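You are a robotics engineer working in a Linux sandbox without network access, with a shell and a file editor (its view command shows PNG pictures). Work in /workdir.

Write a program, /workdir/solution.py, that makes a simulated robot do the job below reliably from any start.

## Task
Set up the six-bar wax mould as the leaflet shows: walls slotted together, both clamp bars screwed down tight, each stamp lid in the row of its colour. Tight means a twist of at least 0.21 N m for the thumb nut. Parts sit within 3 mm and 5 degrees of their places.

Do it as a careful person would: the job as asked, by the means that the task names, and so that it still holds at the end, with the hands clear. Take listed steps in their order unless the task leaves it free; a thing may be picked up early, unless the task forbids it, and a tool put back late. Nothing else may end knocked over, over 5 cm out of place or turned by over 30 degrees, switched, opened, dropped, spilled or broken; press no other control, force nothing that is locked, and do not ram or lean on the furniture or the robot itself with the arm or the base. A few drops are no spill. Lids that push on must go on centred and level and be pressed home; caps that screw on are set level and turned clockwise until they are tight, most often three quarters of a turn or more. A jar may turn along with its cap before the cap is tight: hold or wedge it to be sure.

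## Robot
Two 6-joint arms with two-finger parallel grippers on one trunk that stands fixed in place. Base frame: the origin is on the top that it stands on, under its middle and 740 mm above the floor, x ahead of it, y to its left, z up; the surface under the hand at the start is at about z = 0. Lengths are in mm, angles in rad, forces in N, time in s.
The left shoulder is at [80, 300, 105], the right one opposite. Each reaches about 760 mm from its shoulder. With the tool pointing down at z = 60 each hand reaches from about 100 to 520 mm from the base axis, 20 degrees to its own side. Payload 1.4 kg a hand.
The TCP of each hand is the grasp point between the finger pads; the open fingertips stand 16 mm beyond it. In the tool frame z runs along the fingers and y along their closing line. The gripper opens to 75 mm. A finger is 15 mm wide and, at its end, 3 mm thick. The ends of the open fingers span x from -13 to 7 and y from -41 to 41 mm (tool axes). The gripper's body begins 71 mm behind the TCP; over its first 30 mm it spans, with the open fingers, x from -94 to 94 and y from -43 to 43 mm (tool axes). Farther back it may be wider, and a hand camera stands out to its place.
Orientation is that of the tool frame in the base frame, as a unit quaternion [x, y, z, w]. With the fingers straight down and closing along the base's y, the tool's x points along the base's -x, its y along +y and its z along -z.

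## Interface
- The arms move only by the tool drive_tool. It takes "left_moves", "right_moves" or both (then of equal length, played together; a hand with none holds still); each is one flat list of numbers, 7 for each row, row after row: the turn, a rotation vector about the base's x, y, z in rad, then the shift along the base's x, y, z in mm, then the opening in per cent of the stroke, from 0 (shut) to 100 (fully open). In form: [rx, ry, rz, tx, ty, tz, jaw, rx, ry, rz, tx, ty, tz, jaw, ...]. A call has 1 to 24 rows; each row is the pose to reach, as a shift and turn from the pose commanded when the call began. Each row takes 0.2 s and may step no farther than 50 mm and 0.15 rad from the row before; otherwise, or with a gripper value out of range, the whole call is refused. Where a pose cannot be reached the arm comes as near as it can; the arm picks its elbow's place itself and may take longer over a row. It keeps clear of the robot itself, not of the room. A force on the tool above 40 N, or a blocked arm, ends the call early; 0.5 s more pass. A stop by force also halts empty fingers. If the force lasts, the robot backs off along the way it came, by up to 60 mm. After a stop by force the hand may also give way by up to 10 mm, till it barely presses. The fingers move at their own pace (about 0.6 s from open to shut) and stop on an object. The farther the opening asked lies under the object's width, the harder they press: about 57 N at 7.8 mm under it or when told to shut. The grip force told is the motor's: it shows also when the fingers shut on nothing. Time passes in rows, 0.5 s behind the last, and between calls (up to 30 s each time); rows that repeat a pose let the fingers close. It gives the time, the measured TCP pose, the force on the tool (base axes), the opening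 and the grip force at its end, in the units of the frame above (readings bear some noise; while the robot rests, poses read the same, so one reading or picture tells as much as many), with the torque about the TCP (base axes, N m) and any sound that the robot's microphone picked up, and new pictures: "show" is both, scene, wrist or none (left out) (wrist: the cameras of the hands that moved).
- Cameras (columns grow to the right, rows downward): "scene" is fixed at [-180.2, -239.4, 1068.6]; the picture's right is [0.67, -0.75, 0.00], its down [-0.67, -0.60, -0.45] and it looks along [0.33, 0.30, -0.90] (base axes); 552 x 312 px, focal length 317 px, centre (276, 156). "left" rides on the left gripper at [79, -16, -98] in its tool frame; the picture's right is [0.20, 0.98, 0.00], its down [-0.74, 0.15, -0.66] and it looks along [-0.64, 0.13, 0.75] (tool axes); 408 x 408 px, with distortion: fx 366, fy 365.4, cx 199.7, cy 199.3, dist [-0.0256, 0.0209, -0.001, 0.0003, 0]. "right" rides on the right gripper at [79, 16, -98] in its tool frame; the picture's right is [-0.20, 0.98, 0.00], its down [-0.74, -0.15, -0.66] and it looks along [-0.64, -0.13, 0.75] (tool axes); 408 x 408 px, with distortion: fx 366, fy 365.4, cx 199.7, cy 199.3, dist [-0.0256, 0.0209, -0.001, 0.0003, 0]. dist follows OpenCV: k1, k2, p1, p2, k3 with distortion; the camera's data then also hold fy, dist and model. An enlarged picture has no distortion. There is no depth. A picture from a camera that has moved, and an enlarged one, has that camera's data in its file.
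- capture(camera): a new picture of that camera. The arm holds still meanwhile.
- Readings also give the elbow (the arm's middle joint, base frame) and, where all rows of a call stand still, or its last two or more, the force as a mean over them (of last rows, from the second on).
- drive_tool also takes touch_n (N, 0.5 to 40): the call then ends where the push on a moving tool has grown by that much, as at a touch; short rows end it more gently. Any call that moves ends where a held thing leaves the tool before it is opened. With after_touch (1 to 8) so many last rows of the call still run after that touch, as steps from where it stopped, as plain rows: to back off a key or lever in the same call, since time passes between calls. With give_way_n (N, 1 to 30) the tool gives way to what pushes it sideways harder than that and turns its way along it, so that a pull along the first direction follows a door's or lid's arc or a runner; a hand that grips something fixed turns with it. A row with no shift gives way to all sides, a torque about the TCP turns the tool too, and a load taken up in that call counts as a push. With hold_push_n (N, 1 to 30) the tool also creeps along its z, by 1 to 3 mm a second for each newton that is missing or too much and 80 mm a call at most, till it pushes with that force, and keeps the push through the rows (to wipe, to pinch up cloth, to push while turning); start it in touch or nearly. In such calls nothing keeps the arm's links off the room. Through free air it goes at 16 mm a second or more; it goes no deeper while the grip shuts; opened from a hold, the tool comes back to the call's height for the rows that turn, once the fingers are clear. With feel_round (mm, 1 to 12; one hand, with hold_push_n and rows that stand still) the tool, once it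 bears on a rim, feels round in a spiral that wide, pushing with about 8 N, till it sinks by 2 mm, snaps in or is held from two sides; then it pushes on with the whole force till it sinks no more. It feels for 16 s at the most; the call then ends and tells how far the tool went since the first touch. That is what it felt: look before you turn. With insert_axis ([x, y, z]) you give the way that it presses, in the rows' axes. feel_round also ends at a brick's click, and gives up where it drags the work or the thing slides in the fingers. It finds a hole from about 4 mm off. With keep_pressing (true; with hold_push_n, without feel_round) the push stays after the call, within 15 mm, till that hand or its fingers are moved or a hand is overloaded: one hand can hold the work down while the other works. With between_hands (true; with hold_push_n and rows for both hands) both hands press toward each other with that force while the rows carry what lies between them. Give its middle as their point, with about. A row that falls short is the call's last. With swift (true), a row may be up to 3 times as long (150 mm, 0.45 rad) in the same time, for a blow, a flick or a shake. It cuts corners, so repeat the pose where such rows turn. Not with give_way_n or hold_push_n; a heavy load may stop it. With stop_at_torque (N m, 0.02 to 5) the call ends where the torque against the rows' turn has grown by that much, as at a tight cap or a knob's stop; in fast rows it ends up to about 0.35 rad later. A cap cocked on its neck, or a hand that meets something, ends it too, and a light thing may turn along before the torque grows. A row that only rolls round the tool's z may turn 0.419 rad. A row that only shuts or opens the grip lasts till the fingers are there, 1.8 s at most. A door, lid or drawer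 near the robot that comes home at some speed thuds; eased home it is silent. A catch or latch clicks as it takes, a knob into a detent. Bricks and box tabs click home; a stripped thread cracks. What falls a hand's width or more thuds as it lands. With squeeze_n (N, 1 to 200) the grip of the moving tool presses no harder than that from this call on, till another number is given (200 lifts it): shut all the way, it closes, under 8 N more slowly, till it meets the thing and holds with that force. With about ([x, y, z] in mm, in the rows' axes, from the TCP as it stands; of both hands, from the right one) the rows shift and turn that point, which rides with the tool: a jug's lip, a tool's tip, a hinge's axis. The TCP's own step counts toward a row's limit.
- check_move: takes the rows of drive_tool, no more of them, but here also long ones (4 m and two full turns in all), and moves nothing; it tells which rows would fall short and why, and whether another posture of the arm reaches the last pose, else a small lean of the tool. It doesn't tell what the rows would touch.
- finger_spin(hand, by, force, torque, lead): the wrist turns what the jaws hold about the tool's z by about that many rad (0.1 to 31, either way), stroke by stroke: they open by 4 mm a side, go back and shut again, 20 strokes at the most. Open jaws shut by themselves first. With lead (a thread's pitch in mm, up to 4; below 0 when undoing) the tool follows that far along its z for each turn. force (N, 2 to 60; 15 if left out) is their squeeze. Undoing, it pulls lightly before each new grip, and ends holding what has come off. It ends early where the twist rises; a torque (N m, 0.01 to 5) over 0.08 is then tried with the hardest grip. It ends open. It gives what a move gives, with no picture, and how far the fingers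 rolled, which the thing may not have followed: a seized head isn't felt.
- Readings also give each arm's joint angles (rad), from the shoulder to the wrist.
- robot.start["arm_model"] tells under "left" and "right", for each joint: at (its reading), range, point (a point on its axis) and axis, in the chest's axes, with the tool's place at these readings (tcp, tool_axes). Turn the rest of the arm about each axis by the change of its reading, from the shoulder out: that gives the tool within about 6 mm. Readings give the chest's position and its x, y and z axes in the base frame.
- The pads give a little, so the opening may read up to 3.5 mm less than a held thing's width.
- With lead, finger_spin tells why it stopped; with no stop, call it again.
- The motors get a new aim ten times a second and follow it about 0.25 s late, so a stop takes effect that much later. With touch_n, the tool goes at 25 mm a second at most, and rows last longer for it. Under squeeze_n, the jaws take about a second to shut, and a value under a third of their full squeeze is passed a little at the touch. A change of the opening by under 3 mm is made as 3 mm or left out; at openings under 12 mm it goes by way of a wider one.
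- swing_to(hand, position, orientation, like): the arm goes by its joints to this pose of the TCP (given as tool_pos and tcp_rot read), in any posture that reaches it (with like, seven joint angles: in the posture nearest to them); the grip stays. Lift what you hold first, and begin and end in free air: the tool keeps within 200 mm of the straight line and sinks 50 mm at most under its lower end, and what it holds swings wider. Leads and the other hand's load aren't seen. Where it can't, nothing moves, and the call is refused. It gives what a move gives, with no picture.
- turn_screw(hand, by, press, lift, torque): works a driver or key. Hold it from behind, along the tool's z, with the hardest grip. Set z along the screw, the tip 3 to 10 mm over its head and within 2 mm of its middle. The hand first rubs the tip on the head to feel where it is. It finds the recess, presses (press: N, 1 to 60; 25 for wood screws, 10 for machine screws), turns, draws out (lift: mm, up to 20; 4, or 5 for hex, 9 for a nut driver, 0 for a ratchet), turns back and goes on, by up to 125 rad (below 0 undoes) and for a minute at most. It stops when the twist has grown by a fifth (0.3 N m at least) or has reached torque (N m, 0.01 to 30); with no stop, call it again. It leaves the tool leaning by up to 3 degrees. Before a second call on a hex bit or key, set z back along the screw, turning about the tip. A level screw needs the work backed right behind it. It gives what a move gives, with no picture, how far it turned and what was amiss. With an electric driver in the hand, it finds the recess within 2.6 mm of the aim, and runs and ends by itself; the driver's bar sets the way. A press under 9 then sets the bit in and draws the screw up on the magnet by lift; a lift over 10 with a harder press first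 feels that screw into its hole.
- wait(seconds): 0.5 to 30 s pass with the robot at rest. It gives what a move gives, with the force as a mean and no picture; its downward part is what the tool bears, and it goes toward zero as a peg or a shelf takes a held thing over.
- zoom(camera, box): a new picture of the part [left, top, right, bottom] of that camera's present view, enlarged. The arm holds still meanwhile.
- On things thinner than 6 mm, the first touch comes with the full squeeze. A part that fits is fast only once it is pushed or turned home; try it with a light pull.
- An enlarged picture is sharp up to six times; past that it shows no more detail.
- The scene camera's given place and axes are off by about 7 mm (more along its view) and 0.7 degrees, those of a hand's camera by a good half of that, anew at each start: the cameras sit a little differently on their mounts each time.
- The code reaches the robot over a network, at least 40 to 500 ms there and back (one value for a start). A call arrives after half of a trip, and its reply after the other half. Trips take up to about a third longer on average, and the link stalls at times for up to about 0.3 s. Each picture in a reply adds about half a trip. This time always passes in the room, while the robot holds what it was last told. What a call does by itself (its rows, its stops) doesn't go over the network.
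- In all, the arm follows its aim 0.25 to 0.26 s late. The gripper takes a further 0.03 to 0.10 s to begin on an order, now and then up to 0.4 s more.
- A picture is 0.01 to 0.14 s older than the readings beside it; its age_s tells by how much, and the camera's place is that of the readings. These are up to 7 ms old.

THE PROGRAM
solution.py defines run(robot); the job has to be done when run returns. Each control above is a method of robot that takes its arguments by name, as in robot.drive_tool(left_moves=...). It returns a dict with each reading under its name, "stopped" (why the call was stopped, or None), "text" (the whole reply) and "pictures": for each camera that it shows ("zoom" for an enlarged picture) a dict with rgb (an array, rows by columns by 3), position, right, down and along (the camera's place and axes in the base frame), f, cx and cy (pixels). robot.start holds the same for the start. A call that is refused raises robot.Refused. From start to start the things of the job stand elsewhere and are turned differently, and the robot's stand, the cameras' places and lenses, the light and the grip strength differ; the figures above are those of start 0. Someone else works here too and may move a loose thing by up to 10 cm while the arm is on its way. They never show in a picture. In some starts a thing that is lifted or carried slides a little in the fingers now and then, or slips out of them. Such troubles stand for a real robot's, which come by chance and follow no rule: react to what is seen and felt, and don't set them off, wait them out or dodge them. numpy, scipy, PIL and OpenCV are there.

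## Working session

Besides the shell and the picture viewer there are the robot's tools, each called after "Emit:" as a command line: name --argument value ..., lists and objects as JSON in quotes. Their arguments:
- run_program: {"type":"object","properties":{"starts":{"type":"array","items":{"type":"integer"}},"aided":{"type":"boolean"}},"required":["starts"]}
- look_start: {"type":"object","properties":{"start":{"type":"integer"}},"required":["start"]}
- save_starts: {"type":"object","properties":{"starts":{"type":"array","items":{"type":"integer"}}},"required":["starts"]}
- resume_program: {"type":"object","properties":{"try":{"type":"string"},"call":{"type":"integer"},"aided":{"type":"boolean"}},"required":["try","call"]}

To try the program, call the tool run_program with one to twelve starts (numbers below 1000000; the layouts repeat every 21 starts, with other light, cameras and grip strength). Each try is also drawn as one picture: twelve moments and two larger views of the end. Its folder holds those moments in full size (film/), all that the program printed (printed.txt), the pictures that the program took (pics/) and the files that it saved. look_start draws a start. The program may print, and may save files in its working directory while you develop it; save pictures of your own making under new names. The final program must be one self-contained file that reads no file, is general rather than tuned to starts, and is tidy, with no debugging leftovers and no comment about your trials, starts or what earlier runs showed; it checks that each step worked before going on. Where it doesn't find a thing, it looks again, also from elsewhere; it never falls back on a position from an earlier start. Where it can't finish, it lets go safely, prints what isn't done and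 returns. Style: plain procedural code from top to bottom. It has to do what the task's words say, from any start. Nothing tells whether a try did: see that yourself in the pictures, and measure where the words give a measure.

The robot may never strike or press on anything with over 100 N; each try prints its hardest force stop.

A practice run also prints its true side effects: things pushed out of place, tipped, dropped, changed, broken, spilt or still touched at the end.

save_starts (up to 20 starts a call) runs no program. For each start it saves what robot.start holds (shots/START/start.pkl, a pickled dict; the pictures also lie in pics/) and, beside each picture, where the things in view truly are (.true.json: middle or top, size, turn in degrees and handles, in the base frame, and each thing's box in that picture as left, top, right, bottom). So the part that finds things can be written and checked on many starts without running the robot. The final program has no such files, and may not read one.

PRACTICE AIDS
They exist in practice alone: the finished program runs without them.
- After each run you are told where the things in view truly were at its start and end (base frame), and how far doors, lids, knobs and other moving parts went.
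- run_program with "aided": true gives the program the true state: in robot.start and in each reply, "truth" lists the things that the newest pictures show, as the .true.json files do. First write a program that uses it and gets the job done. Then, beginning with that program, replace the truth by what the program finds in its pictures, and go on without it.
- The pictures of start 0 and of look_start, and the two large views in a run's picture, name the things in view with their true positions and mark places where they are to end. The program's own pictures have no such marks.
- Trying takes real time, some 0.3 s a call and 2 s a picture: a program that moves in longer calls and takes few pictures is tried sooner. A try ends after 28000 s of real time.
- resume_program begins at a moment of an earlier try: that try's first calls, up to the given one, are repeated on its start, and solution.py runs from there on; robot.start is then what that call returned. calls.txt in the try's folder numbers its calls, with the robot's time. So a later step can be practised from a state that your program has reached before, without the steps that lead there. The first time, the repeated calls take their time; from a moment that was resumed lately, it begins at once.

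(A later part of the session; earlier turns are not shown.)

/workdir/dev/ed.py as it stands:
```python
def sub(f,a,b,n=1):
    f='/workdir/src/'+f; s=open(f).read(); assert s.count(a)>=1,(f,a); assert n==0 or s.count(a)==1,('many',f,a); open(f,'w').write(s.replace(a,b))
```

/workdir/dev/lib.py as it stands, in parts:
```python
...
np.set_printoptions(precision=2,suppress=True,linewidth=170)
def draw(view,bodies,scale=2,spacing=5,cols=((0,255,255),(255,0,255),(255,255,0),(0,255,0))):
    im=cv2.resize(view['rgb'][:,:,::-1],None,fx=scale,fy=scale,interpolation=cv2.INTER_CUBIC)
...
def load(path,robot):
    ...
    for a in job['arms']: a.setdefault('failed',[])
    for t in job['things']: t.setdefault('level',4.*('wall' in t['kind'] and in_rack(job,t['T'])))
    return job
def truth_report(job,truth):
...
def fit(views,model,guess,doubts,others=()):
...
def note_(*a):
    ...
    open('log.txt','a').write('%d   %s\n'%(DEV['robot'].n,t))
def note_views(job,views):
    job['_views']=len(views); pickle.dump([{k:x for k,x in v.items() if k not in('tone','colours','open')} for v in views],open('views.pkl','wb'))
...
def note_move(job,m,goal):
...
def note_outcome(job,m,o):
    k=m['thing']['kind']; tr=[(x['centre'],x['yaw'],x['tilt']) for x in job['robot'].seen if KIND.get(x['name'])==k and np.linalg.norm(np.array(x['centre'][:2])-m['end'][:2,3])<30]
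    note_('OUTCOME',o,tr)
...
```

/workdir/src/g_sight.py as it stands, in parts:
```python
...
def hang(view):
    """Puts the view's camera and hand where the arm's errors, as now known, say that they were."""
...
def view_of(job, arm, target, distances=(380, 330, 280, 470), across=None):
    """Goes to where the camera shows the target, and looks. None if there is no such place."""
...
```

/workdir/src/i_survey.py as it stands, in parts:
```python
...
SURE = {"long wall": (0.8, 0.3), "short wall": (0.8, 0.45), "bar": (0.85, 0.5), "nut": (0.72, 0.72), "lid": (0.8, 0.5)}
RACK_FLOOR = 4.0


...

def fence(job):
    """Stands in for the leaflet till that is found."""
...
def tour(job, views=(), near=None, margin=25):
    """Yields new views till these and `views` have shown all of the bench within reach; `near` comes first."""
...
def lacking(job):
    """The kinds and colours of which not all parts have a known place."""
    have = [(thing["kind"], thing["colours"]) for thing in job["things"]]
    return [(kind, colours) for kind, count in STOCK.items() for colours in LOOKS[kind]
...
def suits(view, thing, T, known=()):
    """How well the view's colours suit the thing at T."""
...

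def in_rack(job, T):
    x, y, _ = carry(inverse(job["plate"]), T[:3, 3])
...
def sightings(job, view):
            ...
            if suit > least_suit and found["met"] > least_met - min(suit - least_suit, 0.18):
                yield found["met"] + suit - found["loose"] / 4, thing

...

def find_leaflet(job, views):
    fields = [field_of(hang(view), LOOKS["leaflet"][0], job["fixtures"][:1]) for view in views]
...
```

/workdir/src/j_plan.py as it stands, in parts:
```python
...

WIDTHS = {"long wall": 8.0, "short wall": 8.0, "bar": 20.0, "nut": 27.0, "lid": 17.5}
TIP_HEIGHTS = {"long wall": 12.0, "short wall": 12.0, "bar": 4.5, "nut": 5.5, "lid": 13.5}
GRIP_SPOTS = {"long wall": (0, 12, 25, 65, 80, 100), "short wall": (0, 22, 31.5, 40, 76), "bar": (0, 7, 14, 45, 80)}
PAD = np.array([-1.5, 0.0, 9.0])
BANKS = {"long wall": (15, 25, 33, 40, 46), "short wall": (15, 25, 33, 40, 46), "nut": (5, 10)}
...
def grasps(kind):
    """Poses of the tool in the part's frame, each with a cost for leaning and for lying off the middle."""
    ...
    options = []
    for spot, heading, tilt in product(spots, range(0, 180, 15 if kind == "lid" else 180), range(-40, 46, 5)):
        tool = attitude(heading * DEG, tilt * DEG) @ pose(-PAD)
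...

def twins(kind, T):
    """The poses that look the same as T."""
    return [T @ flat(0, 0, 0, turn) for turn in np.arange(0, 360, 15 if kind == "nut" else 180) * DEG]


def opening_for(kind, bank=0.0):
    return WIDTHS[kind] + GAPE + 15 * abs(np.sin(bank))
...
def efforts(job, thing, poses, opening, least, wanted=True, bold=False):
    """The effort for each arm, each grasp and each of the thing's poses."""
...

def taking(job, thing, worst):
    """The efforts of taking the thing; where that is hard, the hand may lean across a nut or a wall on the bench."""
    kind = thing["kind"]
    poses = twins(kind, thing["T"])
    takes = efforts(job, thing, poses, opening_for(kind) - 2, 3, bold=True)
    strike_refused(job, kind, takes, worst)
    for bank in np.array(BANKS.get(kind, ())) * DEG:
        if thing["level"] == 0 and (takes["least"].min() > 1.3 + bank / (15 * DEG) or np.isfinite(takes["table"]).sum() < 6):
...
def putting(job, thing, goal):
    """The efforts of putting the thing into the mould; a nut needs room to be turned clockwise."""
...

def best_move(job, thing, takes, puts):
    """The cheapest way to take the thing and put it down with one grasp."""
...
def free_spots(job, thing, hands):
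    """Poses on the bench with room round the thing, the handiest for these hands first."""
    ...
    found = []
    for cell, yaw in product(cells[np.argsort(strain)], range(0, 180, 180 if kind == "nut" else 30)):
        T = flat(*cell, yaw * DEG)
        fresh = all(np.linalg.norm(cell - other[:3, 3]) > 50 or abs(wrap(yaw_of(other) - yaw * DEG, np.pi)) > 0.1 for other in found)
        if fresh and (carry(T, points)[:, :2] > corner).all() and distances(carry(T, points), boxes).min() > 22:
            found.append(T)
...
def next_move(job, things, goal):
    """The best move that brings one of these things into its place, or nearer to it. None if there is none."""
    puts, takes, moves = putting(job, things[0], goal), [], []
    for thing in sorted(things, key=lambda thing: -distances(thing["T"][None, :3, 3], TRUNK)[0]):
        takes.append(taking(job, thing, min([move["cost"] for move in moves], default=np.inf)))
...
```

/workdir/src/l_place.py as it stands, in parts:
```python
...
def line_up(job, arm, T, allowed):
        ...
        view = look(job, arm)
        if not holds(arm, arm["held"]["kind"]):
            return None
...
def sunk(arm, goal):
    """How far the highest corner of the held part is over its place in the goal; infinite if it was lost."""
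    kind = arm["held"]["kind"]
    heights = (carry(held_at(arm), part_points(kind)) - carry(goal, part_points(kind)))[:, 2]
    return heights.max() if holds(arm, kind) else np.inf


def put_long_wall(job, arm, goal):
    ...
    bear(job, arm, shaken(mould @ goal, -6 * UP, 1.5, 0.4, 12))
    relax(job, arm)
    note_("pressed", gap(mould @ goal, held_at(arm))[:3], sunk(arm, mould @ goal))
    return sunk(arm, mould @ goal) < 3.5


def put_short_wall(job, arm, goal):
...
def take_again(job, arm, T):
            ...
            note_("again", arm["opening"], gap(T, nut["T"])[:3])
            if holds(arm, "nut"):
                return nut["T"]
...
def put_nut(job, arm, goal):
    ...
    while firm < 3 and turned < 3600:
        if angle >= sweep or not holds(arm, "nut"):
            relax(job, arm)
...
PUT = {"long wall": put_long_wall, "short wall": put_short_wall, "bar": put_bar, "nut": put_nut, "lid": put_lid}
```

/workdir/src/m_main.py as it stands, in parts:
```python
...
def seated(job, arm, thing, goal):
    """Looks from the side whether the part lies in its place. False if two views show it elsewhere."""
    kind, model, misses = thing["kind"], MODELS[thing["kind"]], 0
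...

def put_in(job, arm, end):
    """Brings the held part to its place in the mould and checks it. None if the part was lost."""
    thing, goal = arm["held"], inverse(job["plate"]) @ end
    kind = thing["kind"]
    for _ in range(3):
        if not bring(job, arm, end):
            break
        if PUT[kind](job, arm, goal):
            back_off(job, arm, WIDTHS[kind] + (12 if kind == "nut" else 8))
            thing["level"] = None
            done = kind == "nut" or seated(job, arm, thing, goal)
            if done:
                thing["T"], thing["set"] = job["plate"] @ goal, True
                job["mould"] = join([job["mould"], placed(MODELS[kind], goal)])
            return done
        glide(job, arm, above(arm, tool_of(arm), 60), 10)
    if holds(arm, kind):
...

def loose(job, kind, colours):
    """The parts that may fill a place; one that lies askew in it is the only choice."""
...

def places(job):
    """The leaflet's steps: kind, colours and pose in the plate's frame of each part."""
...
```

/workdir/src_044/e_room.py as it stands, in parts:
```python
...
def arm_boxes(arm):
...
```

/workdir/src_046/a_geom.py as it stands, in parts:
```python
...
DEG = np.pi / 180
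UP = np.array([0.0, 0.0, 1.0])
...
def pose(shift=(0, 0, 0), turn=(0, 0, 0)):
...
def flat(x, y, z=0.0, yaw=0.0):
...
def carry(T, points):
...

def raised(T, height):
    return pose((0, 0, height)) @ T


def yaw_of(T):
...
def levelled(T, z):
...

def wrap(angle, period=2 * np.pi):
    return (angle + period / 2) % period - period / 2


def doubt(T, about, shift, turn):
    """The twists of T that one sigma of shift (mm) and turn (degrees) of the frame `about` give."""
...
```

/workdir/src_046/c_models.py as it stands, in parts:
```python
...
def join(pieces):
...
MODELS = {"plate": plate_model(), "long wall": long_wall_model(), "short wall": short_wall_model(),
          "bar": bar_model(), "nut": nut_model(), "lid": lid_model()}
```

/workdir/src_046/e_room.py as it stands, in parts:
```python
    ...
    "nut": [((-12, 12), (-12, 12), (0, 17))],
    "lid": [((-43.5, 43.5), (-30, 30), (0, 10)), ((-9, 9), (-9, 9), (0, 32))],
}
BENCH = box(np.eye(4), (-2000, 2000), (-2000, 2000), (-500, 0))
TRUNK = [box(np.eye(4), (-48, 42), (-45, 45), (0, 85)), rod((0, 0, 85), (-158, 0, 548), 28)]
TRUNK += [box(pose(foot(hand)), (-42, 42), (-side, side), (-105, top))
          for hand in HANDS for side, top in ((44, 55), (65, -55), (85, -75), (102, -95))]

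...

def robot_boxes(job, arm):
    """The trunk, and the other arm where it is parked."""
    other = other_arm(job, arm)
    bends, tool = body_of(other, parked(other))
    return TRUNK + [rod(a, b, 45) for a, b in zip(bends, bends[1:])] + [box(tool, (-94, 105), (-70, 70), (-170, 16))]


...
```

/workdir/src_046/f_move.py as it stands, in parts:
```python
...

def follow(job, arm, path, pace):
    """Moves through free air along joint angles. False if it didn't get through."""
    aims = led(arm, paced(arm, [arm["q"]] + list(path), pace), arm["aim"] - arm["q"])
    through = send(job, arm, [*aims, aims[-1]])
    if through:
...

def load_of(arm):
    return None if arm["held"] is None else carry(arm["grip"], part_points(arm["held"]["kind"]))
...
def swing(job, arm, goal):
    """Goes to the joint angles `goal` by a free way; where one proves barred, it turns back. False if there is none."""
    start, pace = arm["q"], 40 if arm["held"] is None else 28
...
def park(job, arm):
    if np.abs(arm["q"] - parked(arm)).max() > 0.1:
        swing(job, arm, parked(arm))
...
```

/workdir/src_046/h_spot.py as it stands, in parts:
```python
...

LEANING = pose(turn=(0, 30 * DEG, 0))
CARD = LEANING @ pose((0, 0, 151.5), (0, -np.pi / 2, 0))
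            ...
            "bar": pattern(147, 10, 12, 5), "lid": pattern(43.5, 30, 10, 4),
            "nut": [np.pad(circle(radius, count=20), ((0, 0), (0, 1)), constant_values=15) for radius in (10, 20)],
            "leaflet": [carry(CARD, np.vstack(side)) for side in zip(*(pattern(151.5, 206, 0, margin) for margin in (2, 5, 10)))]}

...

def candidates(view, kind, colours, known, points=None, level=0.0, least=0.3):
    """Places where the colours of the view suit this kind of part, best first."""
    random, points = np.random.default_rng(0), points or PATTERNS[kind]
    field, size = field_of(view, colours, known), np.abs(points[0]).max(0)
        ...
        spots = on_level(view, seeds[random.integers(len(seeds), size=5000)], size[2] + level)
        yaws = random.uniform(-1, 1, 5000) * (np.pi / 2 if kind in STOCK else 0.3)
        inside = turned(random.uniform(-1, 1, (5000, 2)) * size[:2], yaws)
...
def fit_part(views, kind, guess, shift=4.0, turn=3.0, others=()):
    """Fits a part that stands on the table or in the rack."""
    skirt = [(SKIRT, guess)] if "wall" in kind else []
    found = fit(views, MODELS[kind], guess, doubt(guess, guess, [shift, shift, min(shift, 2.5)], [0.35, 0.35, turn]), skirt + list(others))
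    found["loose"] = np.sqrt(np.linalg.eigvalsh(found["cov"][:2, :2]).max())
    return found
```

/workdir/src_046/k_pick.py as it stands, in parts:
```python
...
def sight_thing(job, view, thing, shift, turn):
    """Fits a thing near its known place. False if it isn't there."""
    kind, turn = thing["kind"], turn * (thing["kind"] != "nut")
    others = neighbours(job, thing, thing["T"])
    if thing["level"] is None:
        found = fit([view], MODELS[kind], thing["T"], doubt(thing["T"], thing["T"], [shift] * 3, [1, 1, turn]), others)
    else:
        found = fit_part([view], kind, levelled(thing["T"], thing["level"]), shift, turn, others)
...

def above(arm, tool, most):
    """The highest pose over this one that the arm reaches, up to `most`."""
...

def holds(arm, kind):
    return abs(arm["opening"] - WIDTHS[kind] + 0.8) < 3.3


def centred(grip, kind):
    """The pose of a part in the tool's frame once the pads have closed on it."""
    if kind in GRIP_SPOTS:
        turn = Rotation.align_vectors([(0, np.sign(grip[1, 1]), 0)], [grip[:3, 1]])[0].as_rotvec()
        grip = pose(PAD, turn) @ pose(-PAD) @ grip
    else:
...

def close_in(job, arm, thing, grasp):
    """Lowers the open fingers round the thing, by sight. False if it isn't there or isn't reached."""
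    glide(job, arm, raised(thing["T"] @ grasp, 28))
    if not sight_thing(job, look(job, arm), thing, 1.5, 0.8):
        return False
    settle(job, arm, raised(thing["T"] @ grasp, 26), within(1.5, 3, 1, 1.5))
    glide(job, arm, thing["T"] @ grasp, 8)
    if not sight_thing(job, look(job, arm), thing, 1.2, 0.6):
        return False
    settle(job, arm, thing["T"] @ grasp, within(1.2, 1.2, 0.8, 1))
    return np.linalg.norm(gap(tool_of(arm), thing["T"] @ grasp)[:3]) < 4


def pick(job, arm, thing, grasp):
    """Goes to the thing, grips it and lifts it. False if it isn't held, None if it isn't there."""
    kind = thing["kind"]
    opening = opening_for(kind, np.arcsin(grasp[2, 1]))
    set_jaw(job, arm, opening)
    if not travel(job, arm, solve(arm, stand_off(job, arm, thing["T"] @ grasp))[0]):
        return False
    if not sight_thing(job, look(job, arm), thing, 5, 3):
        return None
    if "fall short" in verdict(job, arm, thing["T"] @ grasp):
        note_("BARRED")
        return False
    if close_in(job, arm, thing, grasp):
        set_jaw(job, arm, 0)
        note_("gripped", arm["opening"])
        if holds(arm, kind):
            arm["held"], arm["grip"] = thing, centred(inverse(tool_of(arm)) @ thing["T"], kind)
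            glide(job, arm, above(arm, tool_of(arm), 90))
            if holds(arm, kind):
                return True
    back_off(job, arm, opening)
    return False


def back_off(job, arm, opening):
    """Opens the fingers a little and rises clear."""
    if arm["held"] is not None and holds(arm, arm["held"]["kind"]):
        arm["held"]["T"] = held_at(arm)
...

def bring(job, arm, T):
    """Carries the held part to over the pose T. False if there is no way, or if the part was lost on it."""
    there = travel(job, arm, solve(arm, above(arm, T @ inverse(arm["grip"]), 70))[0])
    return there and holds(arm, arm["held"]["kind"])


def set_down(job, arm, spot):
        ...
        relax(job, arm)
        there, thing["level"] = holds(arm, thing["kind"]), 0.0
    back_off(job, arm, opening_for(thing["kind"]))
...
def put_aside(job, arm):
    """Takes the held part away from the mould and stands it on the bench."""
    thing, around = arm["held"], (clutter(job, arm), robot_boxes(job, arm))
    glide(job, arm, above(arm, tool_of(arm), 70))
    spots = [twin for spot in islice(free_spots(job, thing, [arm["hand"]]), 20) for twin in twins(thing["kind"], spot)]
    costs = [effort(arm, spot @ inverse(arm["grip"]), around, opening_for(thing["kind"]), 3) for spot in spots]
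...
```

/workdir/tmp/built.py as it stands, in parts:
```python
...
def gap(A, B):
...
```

```bash
cd /workdir; python3 - <<'E'
import sys; sys.path.insert(0,'dev')
from ed import sub
sub('a_geom.py','''def raised(T, height):
    return pose((0, 0, height)) @ T
''','''def raised(T, height, way=UP):
    return pose(height * way) @ T
''')
sub('c_models.py','''          "bar": bar_model(), "nut": nut_model(), "lid": lid_model()}
''','''          "bar": bar_model(), "nut": nut_model(), "lid": lid_model()}
WALLS = ("long wall", "short wall")

# A part that has fallen over counts as a kind of its own; this gives the part, and its pose in that kind's frame.
FALLEN = {"flat long wall": ("long wall", pose((0, -17, 4), (-np.pi / 2, 0, 0))),
          "flat short wall": ("short wall", pose((0, -14, 4), (-np.pi / 2, 0, 0))),
          "upturned nut": ("nut", pose((0, 0, 17), (np.pi, 0, 0))),
          "rolled nut": ("nut", pose((-11.6, 0, 13.6), (0, np.pi / 2, 0)))}
COLLAR = join([peg(8, 0, 6.2, rims=(True, False)), placed(drawn(circle(4.5), 0), pose(turn=(np.pi, 0, 0)))])
MODELS |= {kind: placed(join([MODELS[part]] + [COLLAR] * (part == "nut")), T) for kind, (part, T) in FALLEN.items()}

# The least turn about the upright, in degrees, after which a kind looks the same.
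SYMMETRY = dict.fromkeys(MODELS, 180) | dict.fromkeys(FALLEN, 360) | {"nut": 15, "upturned nut": 15}


def part_of(kind):
    return FALLEN[kind][0] if kind in FALLEN else kind


def twins(kind, T):
    """The poses that look the same as T."""
    return [T @ flat(0, 0, 0, turn * DEG) for turn in range(0, 360, SYMMETRY[kind])]
''')
sub('j_plan.py','''def twins(kind, T):
    """The poses that look the same as T."""
    return [T @ flat(0, 0, 0, turn) for turn in np.arange(0, 360, 15 if kind == "nut" else 180) * DEG]


''','')
sub('e_room.py','''    "lid": [((-43.5, 43.5), (-30, 30), (0, 10)), ((-9, 9), (-9, 9), (0, 32))],
''','''    "lid": [((-43.5, 43.5), (-30, 30), (0, 10)), ((-9, 9), (-9, 9), (0, 32))],
    "flat long wall": [((-151, 151), (-17, 17), (0, 8))],
    "flat short wall": [((-89, 89), (-14, 14), (0, 8))],
    "upturned nut": [((-12, 12), (-12, 12), (0, 11)), ((-7, 7), (-7, 7), (0, 17))],
    "rolled nut": [((-5.4, 5.4), (-12, 12), (0, 27)), ((-11.6, 0), (-7, 7), (6, 21))],
''')
sub('e_room.py','''def robot_boxes(job, arm):
    """The trunk, and the other arm where it is parked."""
    other = other_arm(job, arm)
    bends, tool = body_of(other, parked(other))
    return TRUNK + [rod(a, b, 45) for a, b in zip(bends, bends[1:])] + [box(tool, (-94, 105), (-70, 70), (-170, 16))]
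''','''def arm_boxes(arm, q):
    """The arm's three links and its hand."""
    bends, tool = body_of(arm, q)
    return [rod(a, b, 45) for a, b in zip(bends, bends[1:])] + [box(tool, (-94, 105), (-70, 70), (-170, 16))]


def robot_boxes(job, arm):
    """The trunk and the other arm, which is parked unless it holds something."""
    other = other_arm(job, arm)
    return TRUNK + arm_boxes(other, parked(other) if other["held"] is None else other["q"])
''')
sub('f_move.py','''    if np.abs(arm["q"] - parked(arm)).max() > 0.1:''','''    if arm["held"] is None and np.abs(arm["q"] - parked(arm)).max() > 0.1:''')
sub('h_spot.py','''            "nut": [np.pad(circle(radius, count=20), ((0, 0), (0, 1)), constant_values=15) for radius in (10, 20)],
''','''            "nut": disc(10, 20, 15), "upturned nut": disc(10, 20, 10), "rolled nut": pattern(8, 13, 16, 5),
            "flat long wall": pattern(151, 17, 8, 5), "flat short wall": pattern(89, 14, 8, 6),
''')
sub('h_spot.py','''LEANING = pose''','''def disc(inside, outside, z):
    return [np.pad(circle(radius, count=20), ((0, 0), (0, 1)), constant_values=z) for radius in (inside, outside)]


LEANING = pose''')
sub('h_spot.py','''def candidates(view, kind, colours, known, points=None, level=0.0, least=0.3):''','''def candidates(view, kind, colours, known, level=0.0, least=0.3):''')
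sub('h_spot.py','''np.random.default_rng(0), points or PATTERNS[kind]''','''np.random.default_rng(0), PATTERNS[kind]''')
sub('h_spot.py','''(np.pi / 2 if kind in STOCK else 0.3)''','''(0.3 if kind == "plate" else np.pi / 2)''')
sub('h_spot.py','''    skirt = [(SKIRT, guess)] if "wall" in kind else []
    found = fit(views, MODELS[kind], guess, doubt(guess, guess, [shift, shift, min(shift, 2.5)], [0.35, 0.35, turn]), skirt + list(others))
''','''    turn *= {"nut": 0, "upturned nut": 0, "rolled nut": 4}.get(kind, 1)
    doubts = doubt(guess, guess, [shift, shift, min(shift, 2.5)], [0.35, 0.35, turn])
    found = fit(views, MODELS[kind], guess, doubts, [(SKIRT, guess)] * (kind in WALLS) + list(others))
''')
sub('i_survey.py','''RACK_FLOOR = 4.0
''','''SURE |= {"flat long wall": (0.8, 0.5), "flat short wall": (0.8, 0.5), "upturned nut": (0.72, 0.72), "rolled nut": (0.7, 0.6)}
RACK_FLOOR, RACK_TOP = 4.0, 11.0
''')
sub('i_survey.py','''    have = [(thing["kind"], thing["colours"]) for thing in job["things"]]''','''    have = [(part_of(thing["kind"]), thing["colours"]) for thing in job["things"]]''')
s=open('src/i_survey.py').read()
a=s.index('def in_rack'); b=s.index('def find_leaflet')
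s=s[:a]+'''def level_of(job, kind, T):
    """The height of what a part at T stands on: the bench, the rack or the floor of a slot in it."""
    if distances(T[None, :3, 3] * [1, 1, 0], boxes_of([job["fixtures"]["rack"]]))[0] > 0:
        return 0.0
    return RACK_FLOOR if kind in WALLS else RACK_TOP


def sightings(job, view, kind, colours):
    """The parts of this kind that the view shows for sure, each with a measure of how well."""
    known, (least_met, least_suit) = job["things"] + backdrop(job), SURE[kind]
    height = RACK_FLOOR / 2 if kind in WALLS else RACK_TOP / 2 if part_of(kind) in WALLS else 0.0
    for guess, _ in candidates(view, kind, colours, known, height, 0.85 * least_suit):
        for yaw in range(0, SYMMETRY[kind], 180):
            found = fit_part([view], kind, guess @ flat(0, 0, 0, yaw * DEG))
            level = level_of(job, kind, found["T"])
            thing = {"kind": kind, "colours": colours, "T": levelled(found["T"], level), "level": level, "set": False}
            suit = suits(view, thing, found["T"], known)
            note_sighting(kind, found, suit)
            if suit > least_suit and found["met"] > least_met - min(suit - least_suit, 0.18):
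                yield 2 * found["met"] + suit - found["loose"] / 4, thing


def ends_agree(job, views, thing):
    """By how much all views suit a long wall better where it was seen than one notch farther along."""
    places = np.array([[*carry(thing["T"], (x, 0, 0)), yaw_of(thing["T"])] for x in (0, -90, 90)])
    scores = (match(view, field_of(view, thing["colours"], backdrop(job)), PATTERNS[thing["kind"]], places) for view in views)
    suit = sum(np.maximum(score, 0) for score in scores)
    return suit[0] - suit[1:].max()


def take_stock(job, views, fallen=False):
    """Adds the lacking parts that the views show to the known ones. Returns these."""
    wanted = [(kind, colours) for part, colours in lacking(job) for kind in SURE
              if kind == part or (fallen and part_of(kind) == part)]
    seen = [sighting for view in views for sought in wanted for sighting in sightings(job, hang(view), *sought)]
    ends = [ends_agree(job, views, thing) if part_of(thing["kind"]) == "long wall" else 1 for _, thing in seen]
    seen = [(merit + min(end, 1) * (len(views) > 1), thing) for (merit, thing), end in zip(seen, ends) if end > 0.03]
    count = len(job["things"])
    for _, thing in sorted(seen, key=lambda sighting: -sighting[0]):
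        core = carry(thing["T"], part_points(thing["kind"]) * [0.8, 0.2, 0.5])
        if (part_of(thing["kind"]), thing["colours"]) in lacking(job):
            if distances(core, boxes_of(job["things"] + [job["fixtures"]["plate"]])).min() > 6:
                job["things"].append(thing)
    return job["things"][count:]


def which_way_up(job, arm, nut):
    """Looks closely from the side whether a nut that lies level has its collar down or up."""
    way = nut["T"][:3, 3] - foot(arm["hand"])
    view = view_of(job, arm, nut["T"][:3, 3], (170, 210, 260), np.arctan2(way[1], way[0]))
    if view is not None:
        fits = {kind: fit_part([view], kind, nut["T"], 5) for kind in ("nut", "upturned nut")}
        note_("way up", [(kind, round(found["met"], 2)) for kind, found in fits.items()])
        nut["kind"] = max(fits, key=lambda kind: fits[kind]["met"])


def search(job, near=None):
    """Looks over the bench, or only round the spot `near`, till no part is lacking."""
    views = tour(job, near=near, margin=40)
    if near is not None:
        arms = sorted(job["arms"], key=lambda arm: np.linalg.norm(tool_of(arm)[:3, 3] - near))
        views = islice(chain(filter(None, (view_of(job, arm, near, (330, 380, 280, 450)) for arm in arms)), views), 6)
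    for view in views if lacking(job) else ():
        for thing in take_stock(job, [view], fallen=True):
            if SYMMETRY[thing["kind"]] < 180:
                which_way_up(job, view["arm"], thing)
            note_("found", thing["kind"], thing["T"][:3, 3], yaw_of(thing["T"]) / DEG)
        if not lacking(job):
            break


'''+s[b:]
open('src/i_survey.py','w').write(s)
E
grep -n 'fixtures' src/*.py dev/lib.py | cut -c1-200
```

```text
src/e_room.py:120:    return [BENCH] + boxes_of(things + job["fixtures"])
src/i_survey.py:11:    fixtures = [(kind, job["plate"]) for kind in ("plate", "rack", "room")] + [("leaflet", T @ LEANING) for T in leaflets]
src/i_survey.py:12:    job["fixtures"] = [{"kind": kind, "T": T} for kind, T in fixtures]
src/i_survey.py:59:    free = distances(cells, TRUNK + boxes_of(job["fixtures"][:1])) > margin
src/i_survey.py:94:    if distances(T[None, :3, 3] * [1, 1, 0], boxes_of([job["fixtures"]["rack"]]))[0] > 0:
src/i_survey.py:133:            if distances(core, boxes_of(job["things"] + [job["fixtures"]["plate"]])).min() > 6:
src/i_survey.py:164:    fields = [field_of(hang(view), LOOKS["leaflet"][0], job["fixtures"][:1]) for view in views]
src/j_plan.py:127:    others = [other for other in job["things"] + job["fixtures"] if other is not thing]
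dev/lib.py:114:    B=[BENCH]+TRUNK+boxes_of(job['things']+job['fixtures'])+[rod(a,b,45) for a,b in zip(bends,bends[1:])]+[box(tool,(-94,112),(-85,85),(-170,16))]
dev/lib.py:151:    if not any(f['kind']=='rack' for f in job['fixtures']): job['fixtures'].insert(1,{'kind':'rack','T':job['plate']})
```

```bash
cd /workdir; python3 - <<'E'
import sys; sys.path.insert(0,'dev')
from ed import sub
sub('i_survey.py','''def fence(job):''','''def fixtures(job, *kinds):
    return [fixture for fixture in job["fixtures"] if fixture["kind"] in kinds]


def fence(job):''')
sub('i_survey.py','''    fixtures = [(kind, job["plate"]) for kind in ("plate", "rack", "room")] + [("leaflet", T @ LEANING) for T in leaflets]
    job["fixtures"] = [{"kind": kind, "T": T} for kind, T in fixtures]
''','''    poses = [(kind, job["plate"]) for kind in ("plate", "rack", "room")] + [("leaflet", T @ LEANING) for T in leaflets]
    job["fixtures"] = [{"kind": kind, "T": T} for kind, T in poses]
''')
sub('i_survey.py','job["fixtures"][:1]','fixtures(job, "plate")',0)
sub('i_survey.py','[job["fixtures"]["rack"]]','fixtures(job, "rack")')
sub('i_survey.py','[job["fixtures"]["plate"]]','fixtures(job, "plate")')
sub('i_survey.py','''job["things"] + backdrop(job), SURE''','''job["things"] + fixtures(job, "plate", "leaflet"), SURE''')
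sub('i_survey.py','''    scores = (match(view, field_of(view, thing["colours"], backdrop(job)), PATTERNS[thing["kind"]], places) for view in views)
    suit = sum(np.maximum(score, 0) for score in scores)
''','''    fields = (field_of(view, thing["colours"], fixtures(job, "plate", "leaflet")) for view in views)
    suit = sum(np.maximum(match(view, field, PATTERNS[thing["kind"]], places), 0) for view, field in zip(views, fields))
''')
sub('i_survey.py','yield 2 * found["met"] + suit','yield found["met"] + suit')
sub('i_survey.py','''== "long wall" else 1 for _, thing in seen]
    seen = [(merit + min(end, 1) * (len(views) > 1), thing)''','''== "long wall" else 0.5 for _, thing in seen]
    seen = [(merit + min(end, 0.5), thing)''')

# planning
sub('j_plan.py','''WIDTHS = {"long wall": 8.0, "short wall": 8.0, "bar": 20.0, "nut": 27.0, "lid": 17.5}
TIP_HEIGHTS = {"long wall": 12.0, "short wall": 12.0, "bar": 4.5, "nut": 5.5, "lid": 13.5}
GRIP_SPOTS = {"long wall": (0, 12, 25, 65, 80, 100), "short wall": (0, 22, 31.5, 40, 76), "bar": (0, 7, 14, 45, 80)}
''','''WIDTHS = {"long wall": 8.0, "short wall": 8.0, "bar": 20.0, "nut": 27.0, "lid": 17.5,
          "flat long wall": 34.0, "flat short wall": 28.0, "upturned nut": 27.0, "rolled nut": 27.0}
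TIP_HEIGHTS = {"long wall": 12.0, "short wall": 12.0, "bar": 4.5, "nut": 5.5, "lid": 13.5,
               "flat long wall": 2.0, "flat short wall": 2.0, "upturned nut": 2.0, "rolled nut": 5.0}
GRIP_SPOTS = {"long wall": (0, 12, 25, 65, 80, 100), "short wall": (0, 22, 31.5, 40, 76), "bar": (0, 7, 14, 45, 80),
              "flat long wall": (20, 70, 90), "flat short wall": (31.5,), "rolled nut": (0,)}
''')
sub('j_plan.py','''range(0, 180, 15 if kind == "lid" else 180), range(-40, 46, 5)):''','''range(0, SYMMETRY[kind], 15 if kind == "lid" else 180), range(-40, 46, 5)):''')
sub('j_plan.py','''def taking(job, thing, worst):
    """The efforts of taking the thing; where that is hard, the hand may lean across a nut or a wall on the bench."""
    kind = thing["kind"]
    poses = twins(kind, thing["T"])
''','''def taking(job, thing, worst):
    """The efforts of taking the thing; where that is hard, the hand may lean across a nut or a wall on the bench."""
    kind = thing["kind"]
    poses = twins(kind, thing["T"])
    if kind in WALLS and any(other["kind"] in FALLEN for other in job["things"]):
        poses += [raised(T, 6) for T in poses]
''')
sub('j_plan.py','''def best_move(job''','''def righting(job, thing):
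    """The efforts of setting a fallen nut down a quarter turn nearer to upright; a flat wall is handed over instead."""
    kind = thing["kind"]
    if part_of(kind) in WALLS:
        table = np.zeros((len(HANDS), len(grasps(kind)), 1))
        return {"poses": [thing["T"]], "table": table, "least": table[..., 0]}
    rolls = [pose(turn=(0, angle * DEG, 0)) for angle in ((-80,) if kind == "rolled nut" else (-80, 80))]
    rolls = [raised(roll, -carry(roll, part_points(kind))[:, 2].min()) for roll in rolls]
    spots = [spot for hand in HANDS for spot in islice(free_spots(job, dict(thing, kind="nut"), [hand]), 2)]
    poses = [T @ roll for spot in spots for T in twins("nut", spot)[::2] for roll in rolls]
    steep = [abs(grasp[2, 0]) > 0.5 for grasp, _ in grasps(kind)]
    return efforts(job, thing, poses, opening_for(kind) - 2, 8, steep)


def best_move(job''')
sub('j_plan.py','''range(0, 180, 180 if kind == "nut" else 30)):
        T = flat(*cell, yaw * DEG)
        fresh = all(np.linalg.norm(cell - other[:3, 3]) > 50 or abs(wrap(yaw_of(other) - yaw * DEG, np.pi)) > 0.1 for other in found)
''','''range(0, SYMMETRY[kind], 30)):
        T = flat(*cell, yaw * DEG)
        fresh = all(np.linalg.norm(gap(T, other) * [1, 1, 1, 200, 200, 200]) > 50 for other in found)
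''')
sub('j_plan.py','''    puts, takes, moves = putting(job, things[0], goal), [], []
''','''    puts = righting(job, things[0]) if things[0]["kind"] in FALLEN else putting(job, things[0], goal)
    takes, moves = [], []
''')

# picking
sub('k_pick.py','''    kind, turn = thing["kind"], turn * (thing["kind"] != "nut")
    others = neighbours(job, thing, thing["T"])
    if thing["level"] is None:
        found = fit([view], MODELS[kind], thing["T"], doubt(thing["T"], thing["T"], [shift] * 3, [1, 1, turn]), others)
''','''    kind, others = thing["kind"], neighbours(job, thing, thing["T"])
    if thing["level"] is None:
        doubts = doubt(thing["T"], thing["T"], [shift] * 3, [1.5, 1.5, turn * (kind != "nut")])
        found = fit([view], MODELS[kind], thing["T"], doubts, others)
''')
s=open('src/k_pick.py').read()
a=s.index('def above('); b=s.index('def holds(')
s=s[:a]+'''def above(arm, tool, most, way=UP):
    """The highest pose over this one that the arm reaches, up to `most`."""
    heights = [height for height in np.arange(most, 30, -10) if solve(arm, raised(tool, height, way))[1] > 3]
    return raised(tool, max(heights, default=30), way)


def stand_off(job, arm, tool, way):
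    """A free pose well clear of this one from which the camera shows what lies between the fingers here."""
    boxes, best = obstacles(job, arm), (-np.inf, above(arm, tool, 90, way))
    for height, back in product((90, 70, 50, 30), (0, 30, 60)):
        T = raised(tool, height, way) @ pose((0, 0, -back))
        q, spare = solve(arm, T)
        sight = carry(inverse(T @ arm["mount"]) @ tool, PAD)
        if spare > 3 and np.abs(sight[:2]).max() < 0.43 * sight[2]:
            halfway = solve(arm, nudge(T, gap(T, raised(tool, 28, way)) / 2))[0]
            room = min(room_at(arm, q, boxes, arm["jaw"]), room_at(arm, halfway, boxes, arm["jaw"]) + 10)
            merit = min(room, 30) + min(gap(tool, T)[:3] @ way, 90) / 4 - back / 10
            best = max(best, (merit, T), key=lambda option: option[0])
    return best[1]


'''+s[b:]
a=s.index('def close_in('); b=s.index('def bring(')
s=s[:a]+'''def close_in(job, arm, thing, grasp):
    """Lowers the open fingers round the thing, by sight. False if it isn't there or isn't reached."""
    glide(job, arm, thing["T"] @ raised(grasp, 28))
    if not sight_thing(job, look(job, arm), thing, 1.5, 0.8):
        return False
    settle(job, arm, thing["T"] @ raised(grasp, 26), within(1.5, 3, 1, 1.5))
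    glide(job, arm, thing["T"] @ grasp, 8)
    if not sight_thing(job, look(job, arm), thing, 1.2, 0.6):
        return False
    settle(job, arm, thing["T"] @ grasp, within(1.2, 1.2, 0.8, 1))
    return np.linalg.norm(gap(tool_of(arm), thing["T"] @ grasp)[:3]) < 4


def take(job, arm, thing, grasp):
    """Goes to the thing and grips it. False if it isn't reached, None if it isn't as it was thought to be."""
    kind, way = thing["kind"], thing["T"][:3, 2]
    opening, outcome = opening_for(kind, np.arcsin(grasp[2, 1])), False
    set_jaw(job, arm, opening)
    if not travel(job, arm, solve(arm, stand_off(job, arm, thing["T"] @ grasp, way))[0]):
        return False
    if not sight_thing(job, look(job, arm), thing, 5, 3):
        return None
    if "fall short" in verdict(job, arm, thing["T"] @ grasp):
        note_("BARRED")
        return False
    if close_in(job, arm, thing, grasp):
        set_jaw(job, arm, 0)
        note_("gripped", arm["opening"])
        if holds(arm, kind):
            arm["held"], arm["grip"] = thing, centred(inverse(tool_of(arm)) @ thing["T"], kind)
            return True
        outcome = None
    back_off(job, arm, opening, way)
    return outcome


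def pick(job, arm, thing, grasp):
    """Takes the thing and lifts it. False if it isn't reached, None if it is lost."""
    outcome = take(job, arm, thing, grasp)
    if outcome:
        glide(job, arm, above(arm, tool_of(arm), 90))
        if not holds(arm, thing["kind"]):
            back_off(job, arm, opening_for(thing["kind"]))
            return None
    return outcome


def back_off(job, arm, opening, way=UP):
    """Opens the fingers a little and rises clear."""
    if arm["held"] is not None and holds(arm, arm["held"]["kind"]):
        arm["held"]["T"] = held_at(arm)
    arm["held"], arm["aim"] = None, arm["q"]
    set_jaw(job, arm, opening)
    glide(job, arm, above(arm, tool_of(arm), 70, way), 12)


'''+s[b:]
s+='''

def meetings(job, arm):
    """Ways to show the held flat wall to the other hand, best first: this arm's joint angles and that hand's grasp."""
    other, (kind, upright) = other_arm(job, arm), FALLEN[arm["held"]["kind"]]
    grip, boxes, options = arm["grip"] @ upright, clutter(job, arm) + TRUNK, []
    offers = [(twin @ grasp, cost) for twin in twins(kind, np.eye(4)) for grasp, cost in grasps(kind) if cost < 1.3]
    offers = [(grasp, cost) for grasp, cost in offers if abs(carry(grasp, PAD)[0] - carry(inverse(grip), PAD)[0]) > 55]
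    for x, y, z, heading, tilt, roll in np.random.default_rng(0).uniform((230, -70, 150, -np.pi, -0.4, 0.6),
                                                                        (380, 70, 240, np.pi, 0.4, 1.0), (500, 6)):
        tool = pose((x, y, z)) @ attitude(heading, tilt) @ pose(turn=(-roll * np.sign(grip[1, 2]), 0, 0))
        q, spare = solve(arm, tool)
        if spare > 25 and room_at(arm, q, boxes, load=load_of(arm)) > 40:
            for grasp, cost in offers:
                (p, near), (_, far) = (solve(other, tool @ grip @ raised(grasp, height)) for height in (0, 90))
                if min(near, far) > 15:
                    options.append((cost + 60 / min(spare, near, far, 80), q, p, grasp))
    for _, q, p, grasp in sorted(options, key=lambda option: option[0]):
        if min(room_at(other, p, boxes + arm_boxes(arm, q)[:3]), room_at(arm, q, arm_boxes(other, p)[:3])) > 40:
            yield q, grasp


def hand_over(job, arm):
    """Passes the held flat wall to the other hand, which takes it by its faces and stands it on the bench."""
    lying, other = arm["held"], other_arm(job, arm)
    kind, upright = FALLEN[lying["kind"]]
    for q, grasp in islice(meetings(job, arm), 0, 100, 25):
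        if not (travel(job, arm, q) and holds(arm, lying["kind"])):
            continue
        sight_held(job, look(job, arm))
        lying["T"] = held_at(arm)
        if take(job, other, dict(lying, kind=kind, T=lying["T"] @ upright, level=None), grasp):
            back_off(job, arm, opening_for(lying["kind"]), lying["T"][:3, 2])
            park(job, arm)
            lying.update(other["held"])
            arm, other["held"] = other, lying
            break
    if holds(arm, lying["kind"]):
        put_aside(job, arm)
    else:
        back_off(job, arm, opening_for(lying["kind"]))
'''
open('src/k_pick.py','w').write(s)

s=open('src/m_main.py').read()
a=s.index('def loose('); b=s.index('def places(')
s=s[:a]+'''def choices(job, kind, colours):
    """Groups of parts that may fill a place: one that lies askew in it, else the upright ones, then each fallen one."""
    things = [thing for thing in job["things"] if (part_of(thing["kind"]), thing["colours"], thing["set"]) == (kind, colours, False)]
    askew, upright = ([thing for thing in things if thing["kind"] == kind and (thing["level"] is None) == flag] for flag in (True, False))
    return [askew] if askew else list(filter(None, [upright] + [[thing] for thing in things if thing["kind"] in FALLEN]))


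def make_move(job, move):
    """True if the part is in its place, False if it stands elsewhere, None if it has to be looked for."""
    arm, thing = move["arm"], move["thing"]
    thing["T"] = move["start"]
    outcome = pick(job, arm, thing, move["grasp"])
    if not outcome:
        arm["failed"] += [move["start"] @ move["grasp"]] * (outcome is False)
        return outcome
    if move["relay"]:
        return False if set_down(job, arm, move["end"]) else None
    if thing["kind"] in FALLEN:
        hand_over(job, arm) if part_of(thing["kind"]) in WALLS else set_down(job, arm, move["end"])
        return None
    if thing["kind"] == "nut" and abs(move["grasp"][2, 1]) > 0.01:
        return False if put_aside(job, arm) else None
    return put_in(job, arm, move["end"])


def fill(job, kind, colours, goal):
    """Gets a part of this kind and colour into this place of the mould. False if that can't be done."""
    for _ in range(20):
        if not choices(job, kind, colours):
            search(job)
        move = next(filter(None, (next_move(job, things, goal) for things in choices(job, kind, colours))), None)
        if move is None:
            return False
        note_move(job, move, goal)
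        outcome = make_move(job, move)
        note_outcome(job, move, outcome)
        if outcome:
            return True
        if outcome is None:
            job["things"] = [thing for thing in job["things"] if thing is not move["thing"]]
            search(job, move["thing"]["T"][:3, 3] * [1, 1, 0])
    return False


'''+s[b:]
open('src/m_main.py','w').write(s)
sub('l_place.py','''    relax(job, arm)
    return firm >= 2
''','''    relax(job, arm)
    if firm < 2 or turned < 1200:
        set_jaw(job, arm, opening_for("nut"))
    return firm >= 2 and turned >= 1200
''')
s=open('dev/lib.py').read()
s=s.replace("def note_views(","def note_sighting(kind,found,suit):\n    if DEV['on'] and (kind in FALLEN or DEV.get('sight')): note_('sighting',kind,found['T'][:3,3].round(),'yaw %.0f met %.2f suit %.2f loose %.1f'%(yaw_of(found['T'])/DEG,found['met'],suit,found['loose']))\ndef note_views(")
s=s.replace("""    for t in job['things']: t.setdefault('level',4.*('wall' in t['kind'] and in_rack(job,t['T'])))\n""","")
s=s.replace("KIND.get(x['name'])==k and","KIND.get(x['name'])==part_of(k) and")
open('dev/lib.py','w').write(s)
E
python3 dev/build.py tmp/built.py
```

```text
unused: ['wrap'] twice: []
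1984 lines; longest 138
```

```bash
cd /workdir; python3 - <<'E'
import sys; sys.path.insert(0,'dev')
from ed import sub
sub('a_geom.py','''def wrap(angle, period=2 * np.pi):
    return (angle + period / 2) % period - period / 2


''','')
s=open('dev/lib.py').read()
s=s.replace("def draw(view","def wrap(angle, period=2*np.pi): return (angle+period/2)%period-period/2\ndef draw(view",1)
open('dev/lib.py','w').write(s)
s=open('src/k_pick.py').read()
a=s.index('def hand_over(')
s=s[:a]+'''def hand_over(job, arm):
    """Passes the held flat wall to the other hand, which takes it by its faces and stands it on the bench."""
    wall, other = arm["held"], other_arm(job, arm)
    lying, (kind, upright) = wall["kind"], FALLEN[wall["kind"]]
    for q, grasp in islice(meetings(job, arm), 0, 100, 25):
        if holds(arm, lying) and travel(job, arm, q):
            sight_held(job, look(job, arm))
            wall.update(kind=kind, T=held_at(arm) @ upright, level=None)
            if take(job, other, wall, grasp):
                arm["held"] = None
                back_off(job, arm, opening_for(lying), held_at(arm)[:3, 2])
                park(job, arm)
                return put_aside(job, other)
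            wall.update(kind=lying, T=held_at(arm))
    return put_aside(job, arm)
'''
open('src/k_pick.py','w').write(s)
sub('k_pick.py','''    if arm["held"] is not None and holds(arm, arm["held"]["kind"]):
        arm["held"]["T"]''','''    if arm["held"] is not None:
        arm["held"]["T"]''')
sub('k_pick.py','''    there = travel(job, arm, solve(arm, above(arm, T @ inverse(arm["grip"]), 70))[0])
    return there and holds(arm, arm["held"]["kind"])
''','''    return not dropped(arm) and travel(job, arm, solve(arm, above(arm, T @ inverse(arm["grip"]), 70))[0])
''')
sub('k_pick.py','''def holds(arm, kind):
    return abs(arm["opening"] - WIDTHS[kind] + 0.8) < 3.3


''','')
sub('f_move.py','''def load_of(arm):''','''def holds(arm, kind):
    return abs(arm["opening"] - WIDTHS[kind] + 0.8) < 3.3


def dropped(arm):
    return arm["held"] is not None and not holds(arm, arm["held"]["kind"])


def load_of(arm):''')
sub('f_move.py','''    """Goes to the joint angles `goal` by a free way; where one proves barred, it turns back. False if there is none."""''',
'''    """Goes to the joint angles `goal`; where a way proves barred, it turns back. False if there is none, or on a drop."""''')
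sub('f_move.py','''        follow(job, arm, path, pace)
        if np.abs(arm["q"] - goal).max() < 0.1:
            return True
''','''        follow(job, arm, path, pace)
        if dropped(arm) or np.abs(arm["q"] - goal).max() < 0.1:
            return not dropped(arm)
''')
sub('k_pick.py','''        if not holds(arm, thing["kind"]):
            back_off''','''        if dropped(arm):
            back_off''')
sub('k_pick.py','''there, thing["level"] = holds(arm, thing["kind"]), 0.0''','''there, thing["level"] = not dropped(arm), 0.0''')
sub('k_pick.py','''if holds(arm, lying) and travel''','''if not dropped(arm) and travel''')
sub('l_place.py','''if not holds(arm, arm["held"]["kind"]):''','''if dropped(arm):''',0)
sub('l_place.py','''    kind = arm["held"]["kind"]
    heights = (carry(held_at(arm), part_points(kind)) - carry(goal, part_points(kind)))[:, 2]
    return heights.max() if holds(arm, kind) else np.inf
''','''    points = part_points(arm["held"]["kind"])
    return np.inf if dropped(arm) else (carry(held_at(arm), points) - carry(goal, points))[:, 2].max()
''')
sub('l_place.py','''not holds(arm, "nut")''','dropped(arm)',0)
sub('l_place.py','''            if holds(arm, "nut"):''','''            if not dropped(arm):''')
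sub('k_pick.py','''        outcome = None
    back_off''','''        outcome = False if thing["level"] is None else None
    back_off''')
sub('c_models.py','''WALLS = ("long wall", "short wall")
''','''WALLS = ("long wall", "short wall")
''')
sub('j_plan.py','''WIDTHS = {"long wall": 8.0, "short wall": 8.0, "bar": 20.0, "nut": 27.0, "lid": 17.5,
          "flat long wall": 34.0, "flat short wall": 28.0, "upturned nut": 27.0, "rolled nut": 27.0}
''','')
sub('c_models.py','''

def part_of(kind):''','''
# The width of each kind between the pads.
WIDTHS = {"long wall": 8.0, "short wall": 8.0, "bar": 20.0, "nut": 27.0, "lid": 17.5,
          "flat long wall": 34.0, "flat short wall": 28.0, "upturned nut": 27.0, "rolled nut": 27.0}


def part_of(kind):''')
s=open('src/m_main.py').read()
a=s.index('def put_in('); b=s.index('def choices(')
s=s[:a]+'''def put_in(job, arm, end):
    """Brings the held part to its place in the mould and checks it. None if the part was lost."""
    thing, goal = arm["held"], inverse(job["plate"]) @ end
    kind = thing["kind"]
    for _ in range(3):
        if not bring(job, arm, end):
            break
        if PUT[kind](job, arm, goal):
            back_off(job, arm, WIDTHS[kind] + (12 if kind == "nut" else 8))
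            thing["level"] = None
            return kind == "nut" or seated(job, arm, thing, goal) is not False
        glide(job, arm, above(arm, tool_of(arm), 60), 10)
    return False if put_aside(job, arm) else None


'''+s[b:]
open('src/m_main.py','w').write(s)
sub('m_main.py','''    """Looks from the side whether the part lies in its place. False if two views show it elsewhere."""''',
'''    """Looks from the side whether the part lies in its place. False if two views show it askew, None if they leave it open."""''')
sub('m_main.py','''                return False
    return True


def put_in''','''                return False
    return None


def put_in''')
sub('m_main.py','''        outcome = make_move(job, move)
        note_outcome(job, move, outcome)
        if outcome:
            return True
        if outcome is None:
            job["things"] = [thing for thing in job["things"] if thing is not move["thing"]]
            search(job, move["thing"]["T"][:3, 3] * [1, 1, 0])
''','''        thing, outcome = move["thing"], make_move(job, move)
        note_outcome(job, move, outcome)
        if outcome is None and kind != "nut" and np.linalg.norm(gap(thing["T"], job["plate"] @ goal)[:2]) < 25:
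            thing["level"] = None
            outcome = seated(job, move["arm"], thing, goal)
        if outcome:
            thing["T"], thing["set"] = job["plate"] @ goal, True
            job["mould"] = join([job["mould"], placed(MODELS[kind], goal)])
            return True
        if outcome is None:
            job["things"] = [other for other in job["things"] if other is not thing]
            search(job, thing["T"][:3, 3] * [1, 1, 0])
''')
sub('k_pick.py','''    """Takes the held part away from the mould and stands it on the bench."""
    thing, around = arm["held"], (clutter(job, arm), robot_boxes(job, arm))
    glide(job, arm, above(arm, tool_of(arm), 70))
''','''    """Stands the held part on a free spot of the bench. False if it was lost."""
    thing, around = arm["held"], (clutter(job, arm), robot_boxes(job, arm))
''')
E
python3 dev/build.py tmp/built.py; sed -n '/^def set_down/,/^def meetings/p' src/k_pick.py
```

```text
unused: [] twice: []
1977 lines; longest 138
def set_down(job, arm, spot):
    """Stands the held part on the bench and lets go. False if it was lost on the way."""
    thing, there = arm["held"], bring(job, arm, spot)
    if there:
        sight_held(job, look(job, arm))
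        glide(job, arm, raised(spot, 8) @ inverse(arm["grip"]), 12)
        settle(job, arm, raised(spot, 8) @ inverse(arm["grip"]), within(3, 2, 0.8, 3))
        bear(job, arm, between([(held_at(arm), 0 * UP), (spot, 0 * UP), (raised(spot, -3), -2 * UP)], (6, 5)))
        relax(job, arm)
        there, thing["level"] = not dropped(arm), 0.0
    back_off(job, arm, opening_for(thing["kind"]))
    return there


def put_aside(job, arm):
    """Stands the held part on a free spot of the bench. False if it was lost."""
    thing, around = arm["held"], (clutter(job, arm), robot_boxes(job, arm))
    spots = [twin for spot in islice(free_spots(job, thing, [arm["hand"]]), 20) for twin in twins(thing["kind"], spot)]
    costs = [effort(arm, spot @ inverse(arm["grip"]), around, opening_for(thing["kind"]), 3) for spot in spots]
    return set_down(job, arm, spots[np.argmin(costs)])


def meetings(job, arm):
```

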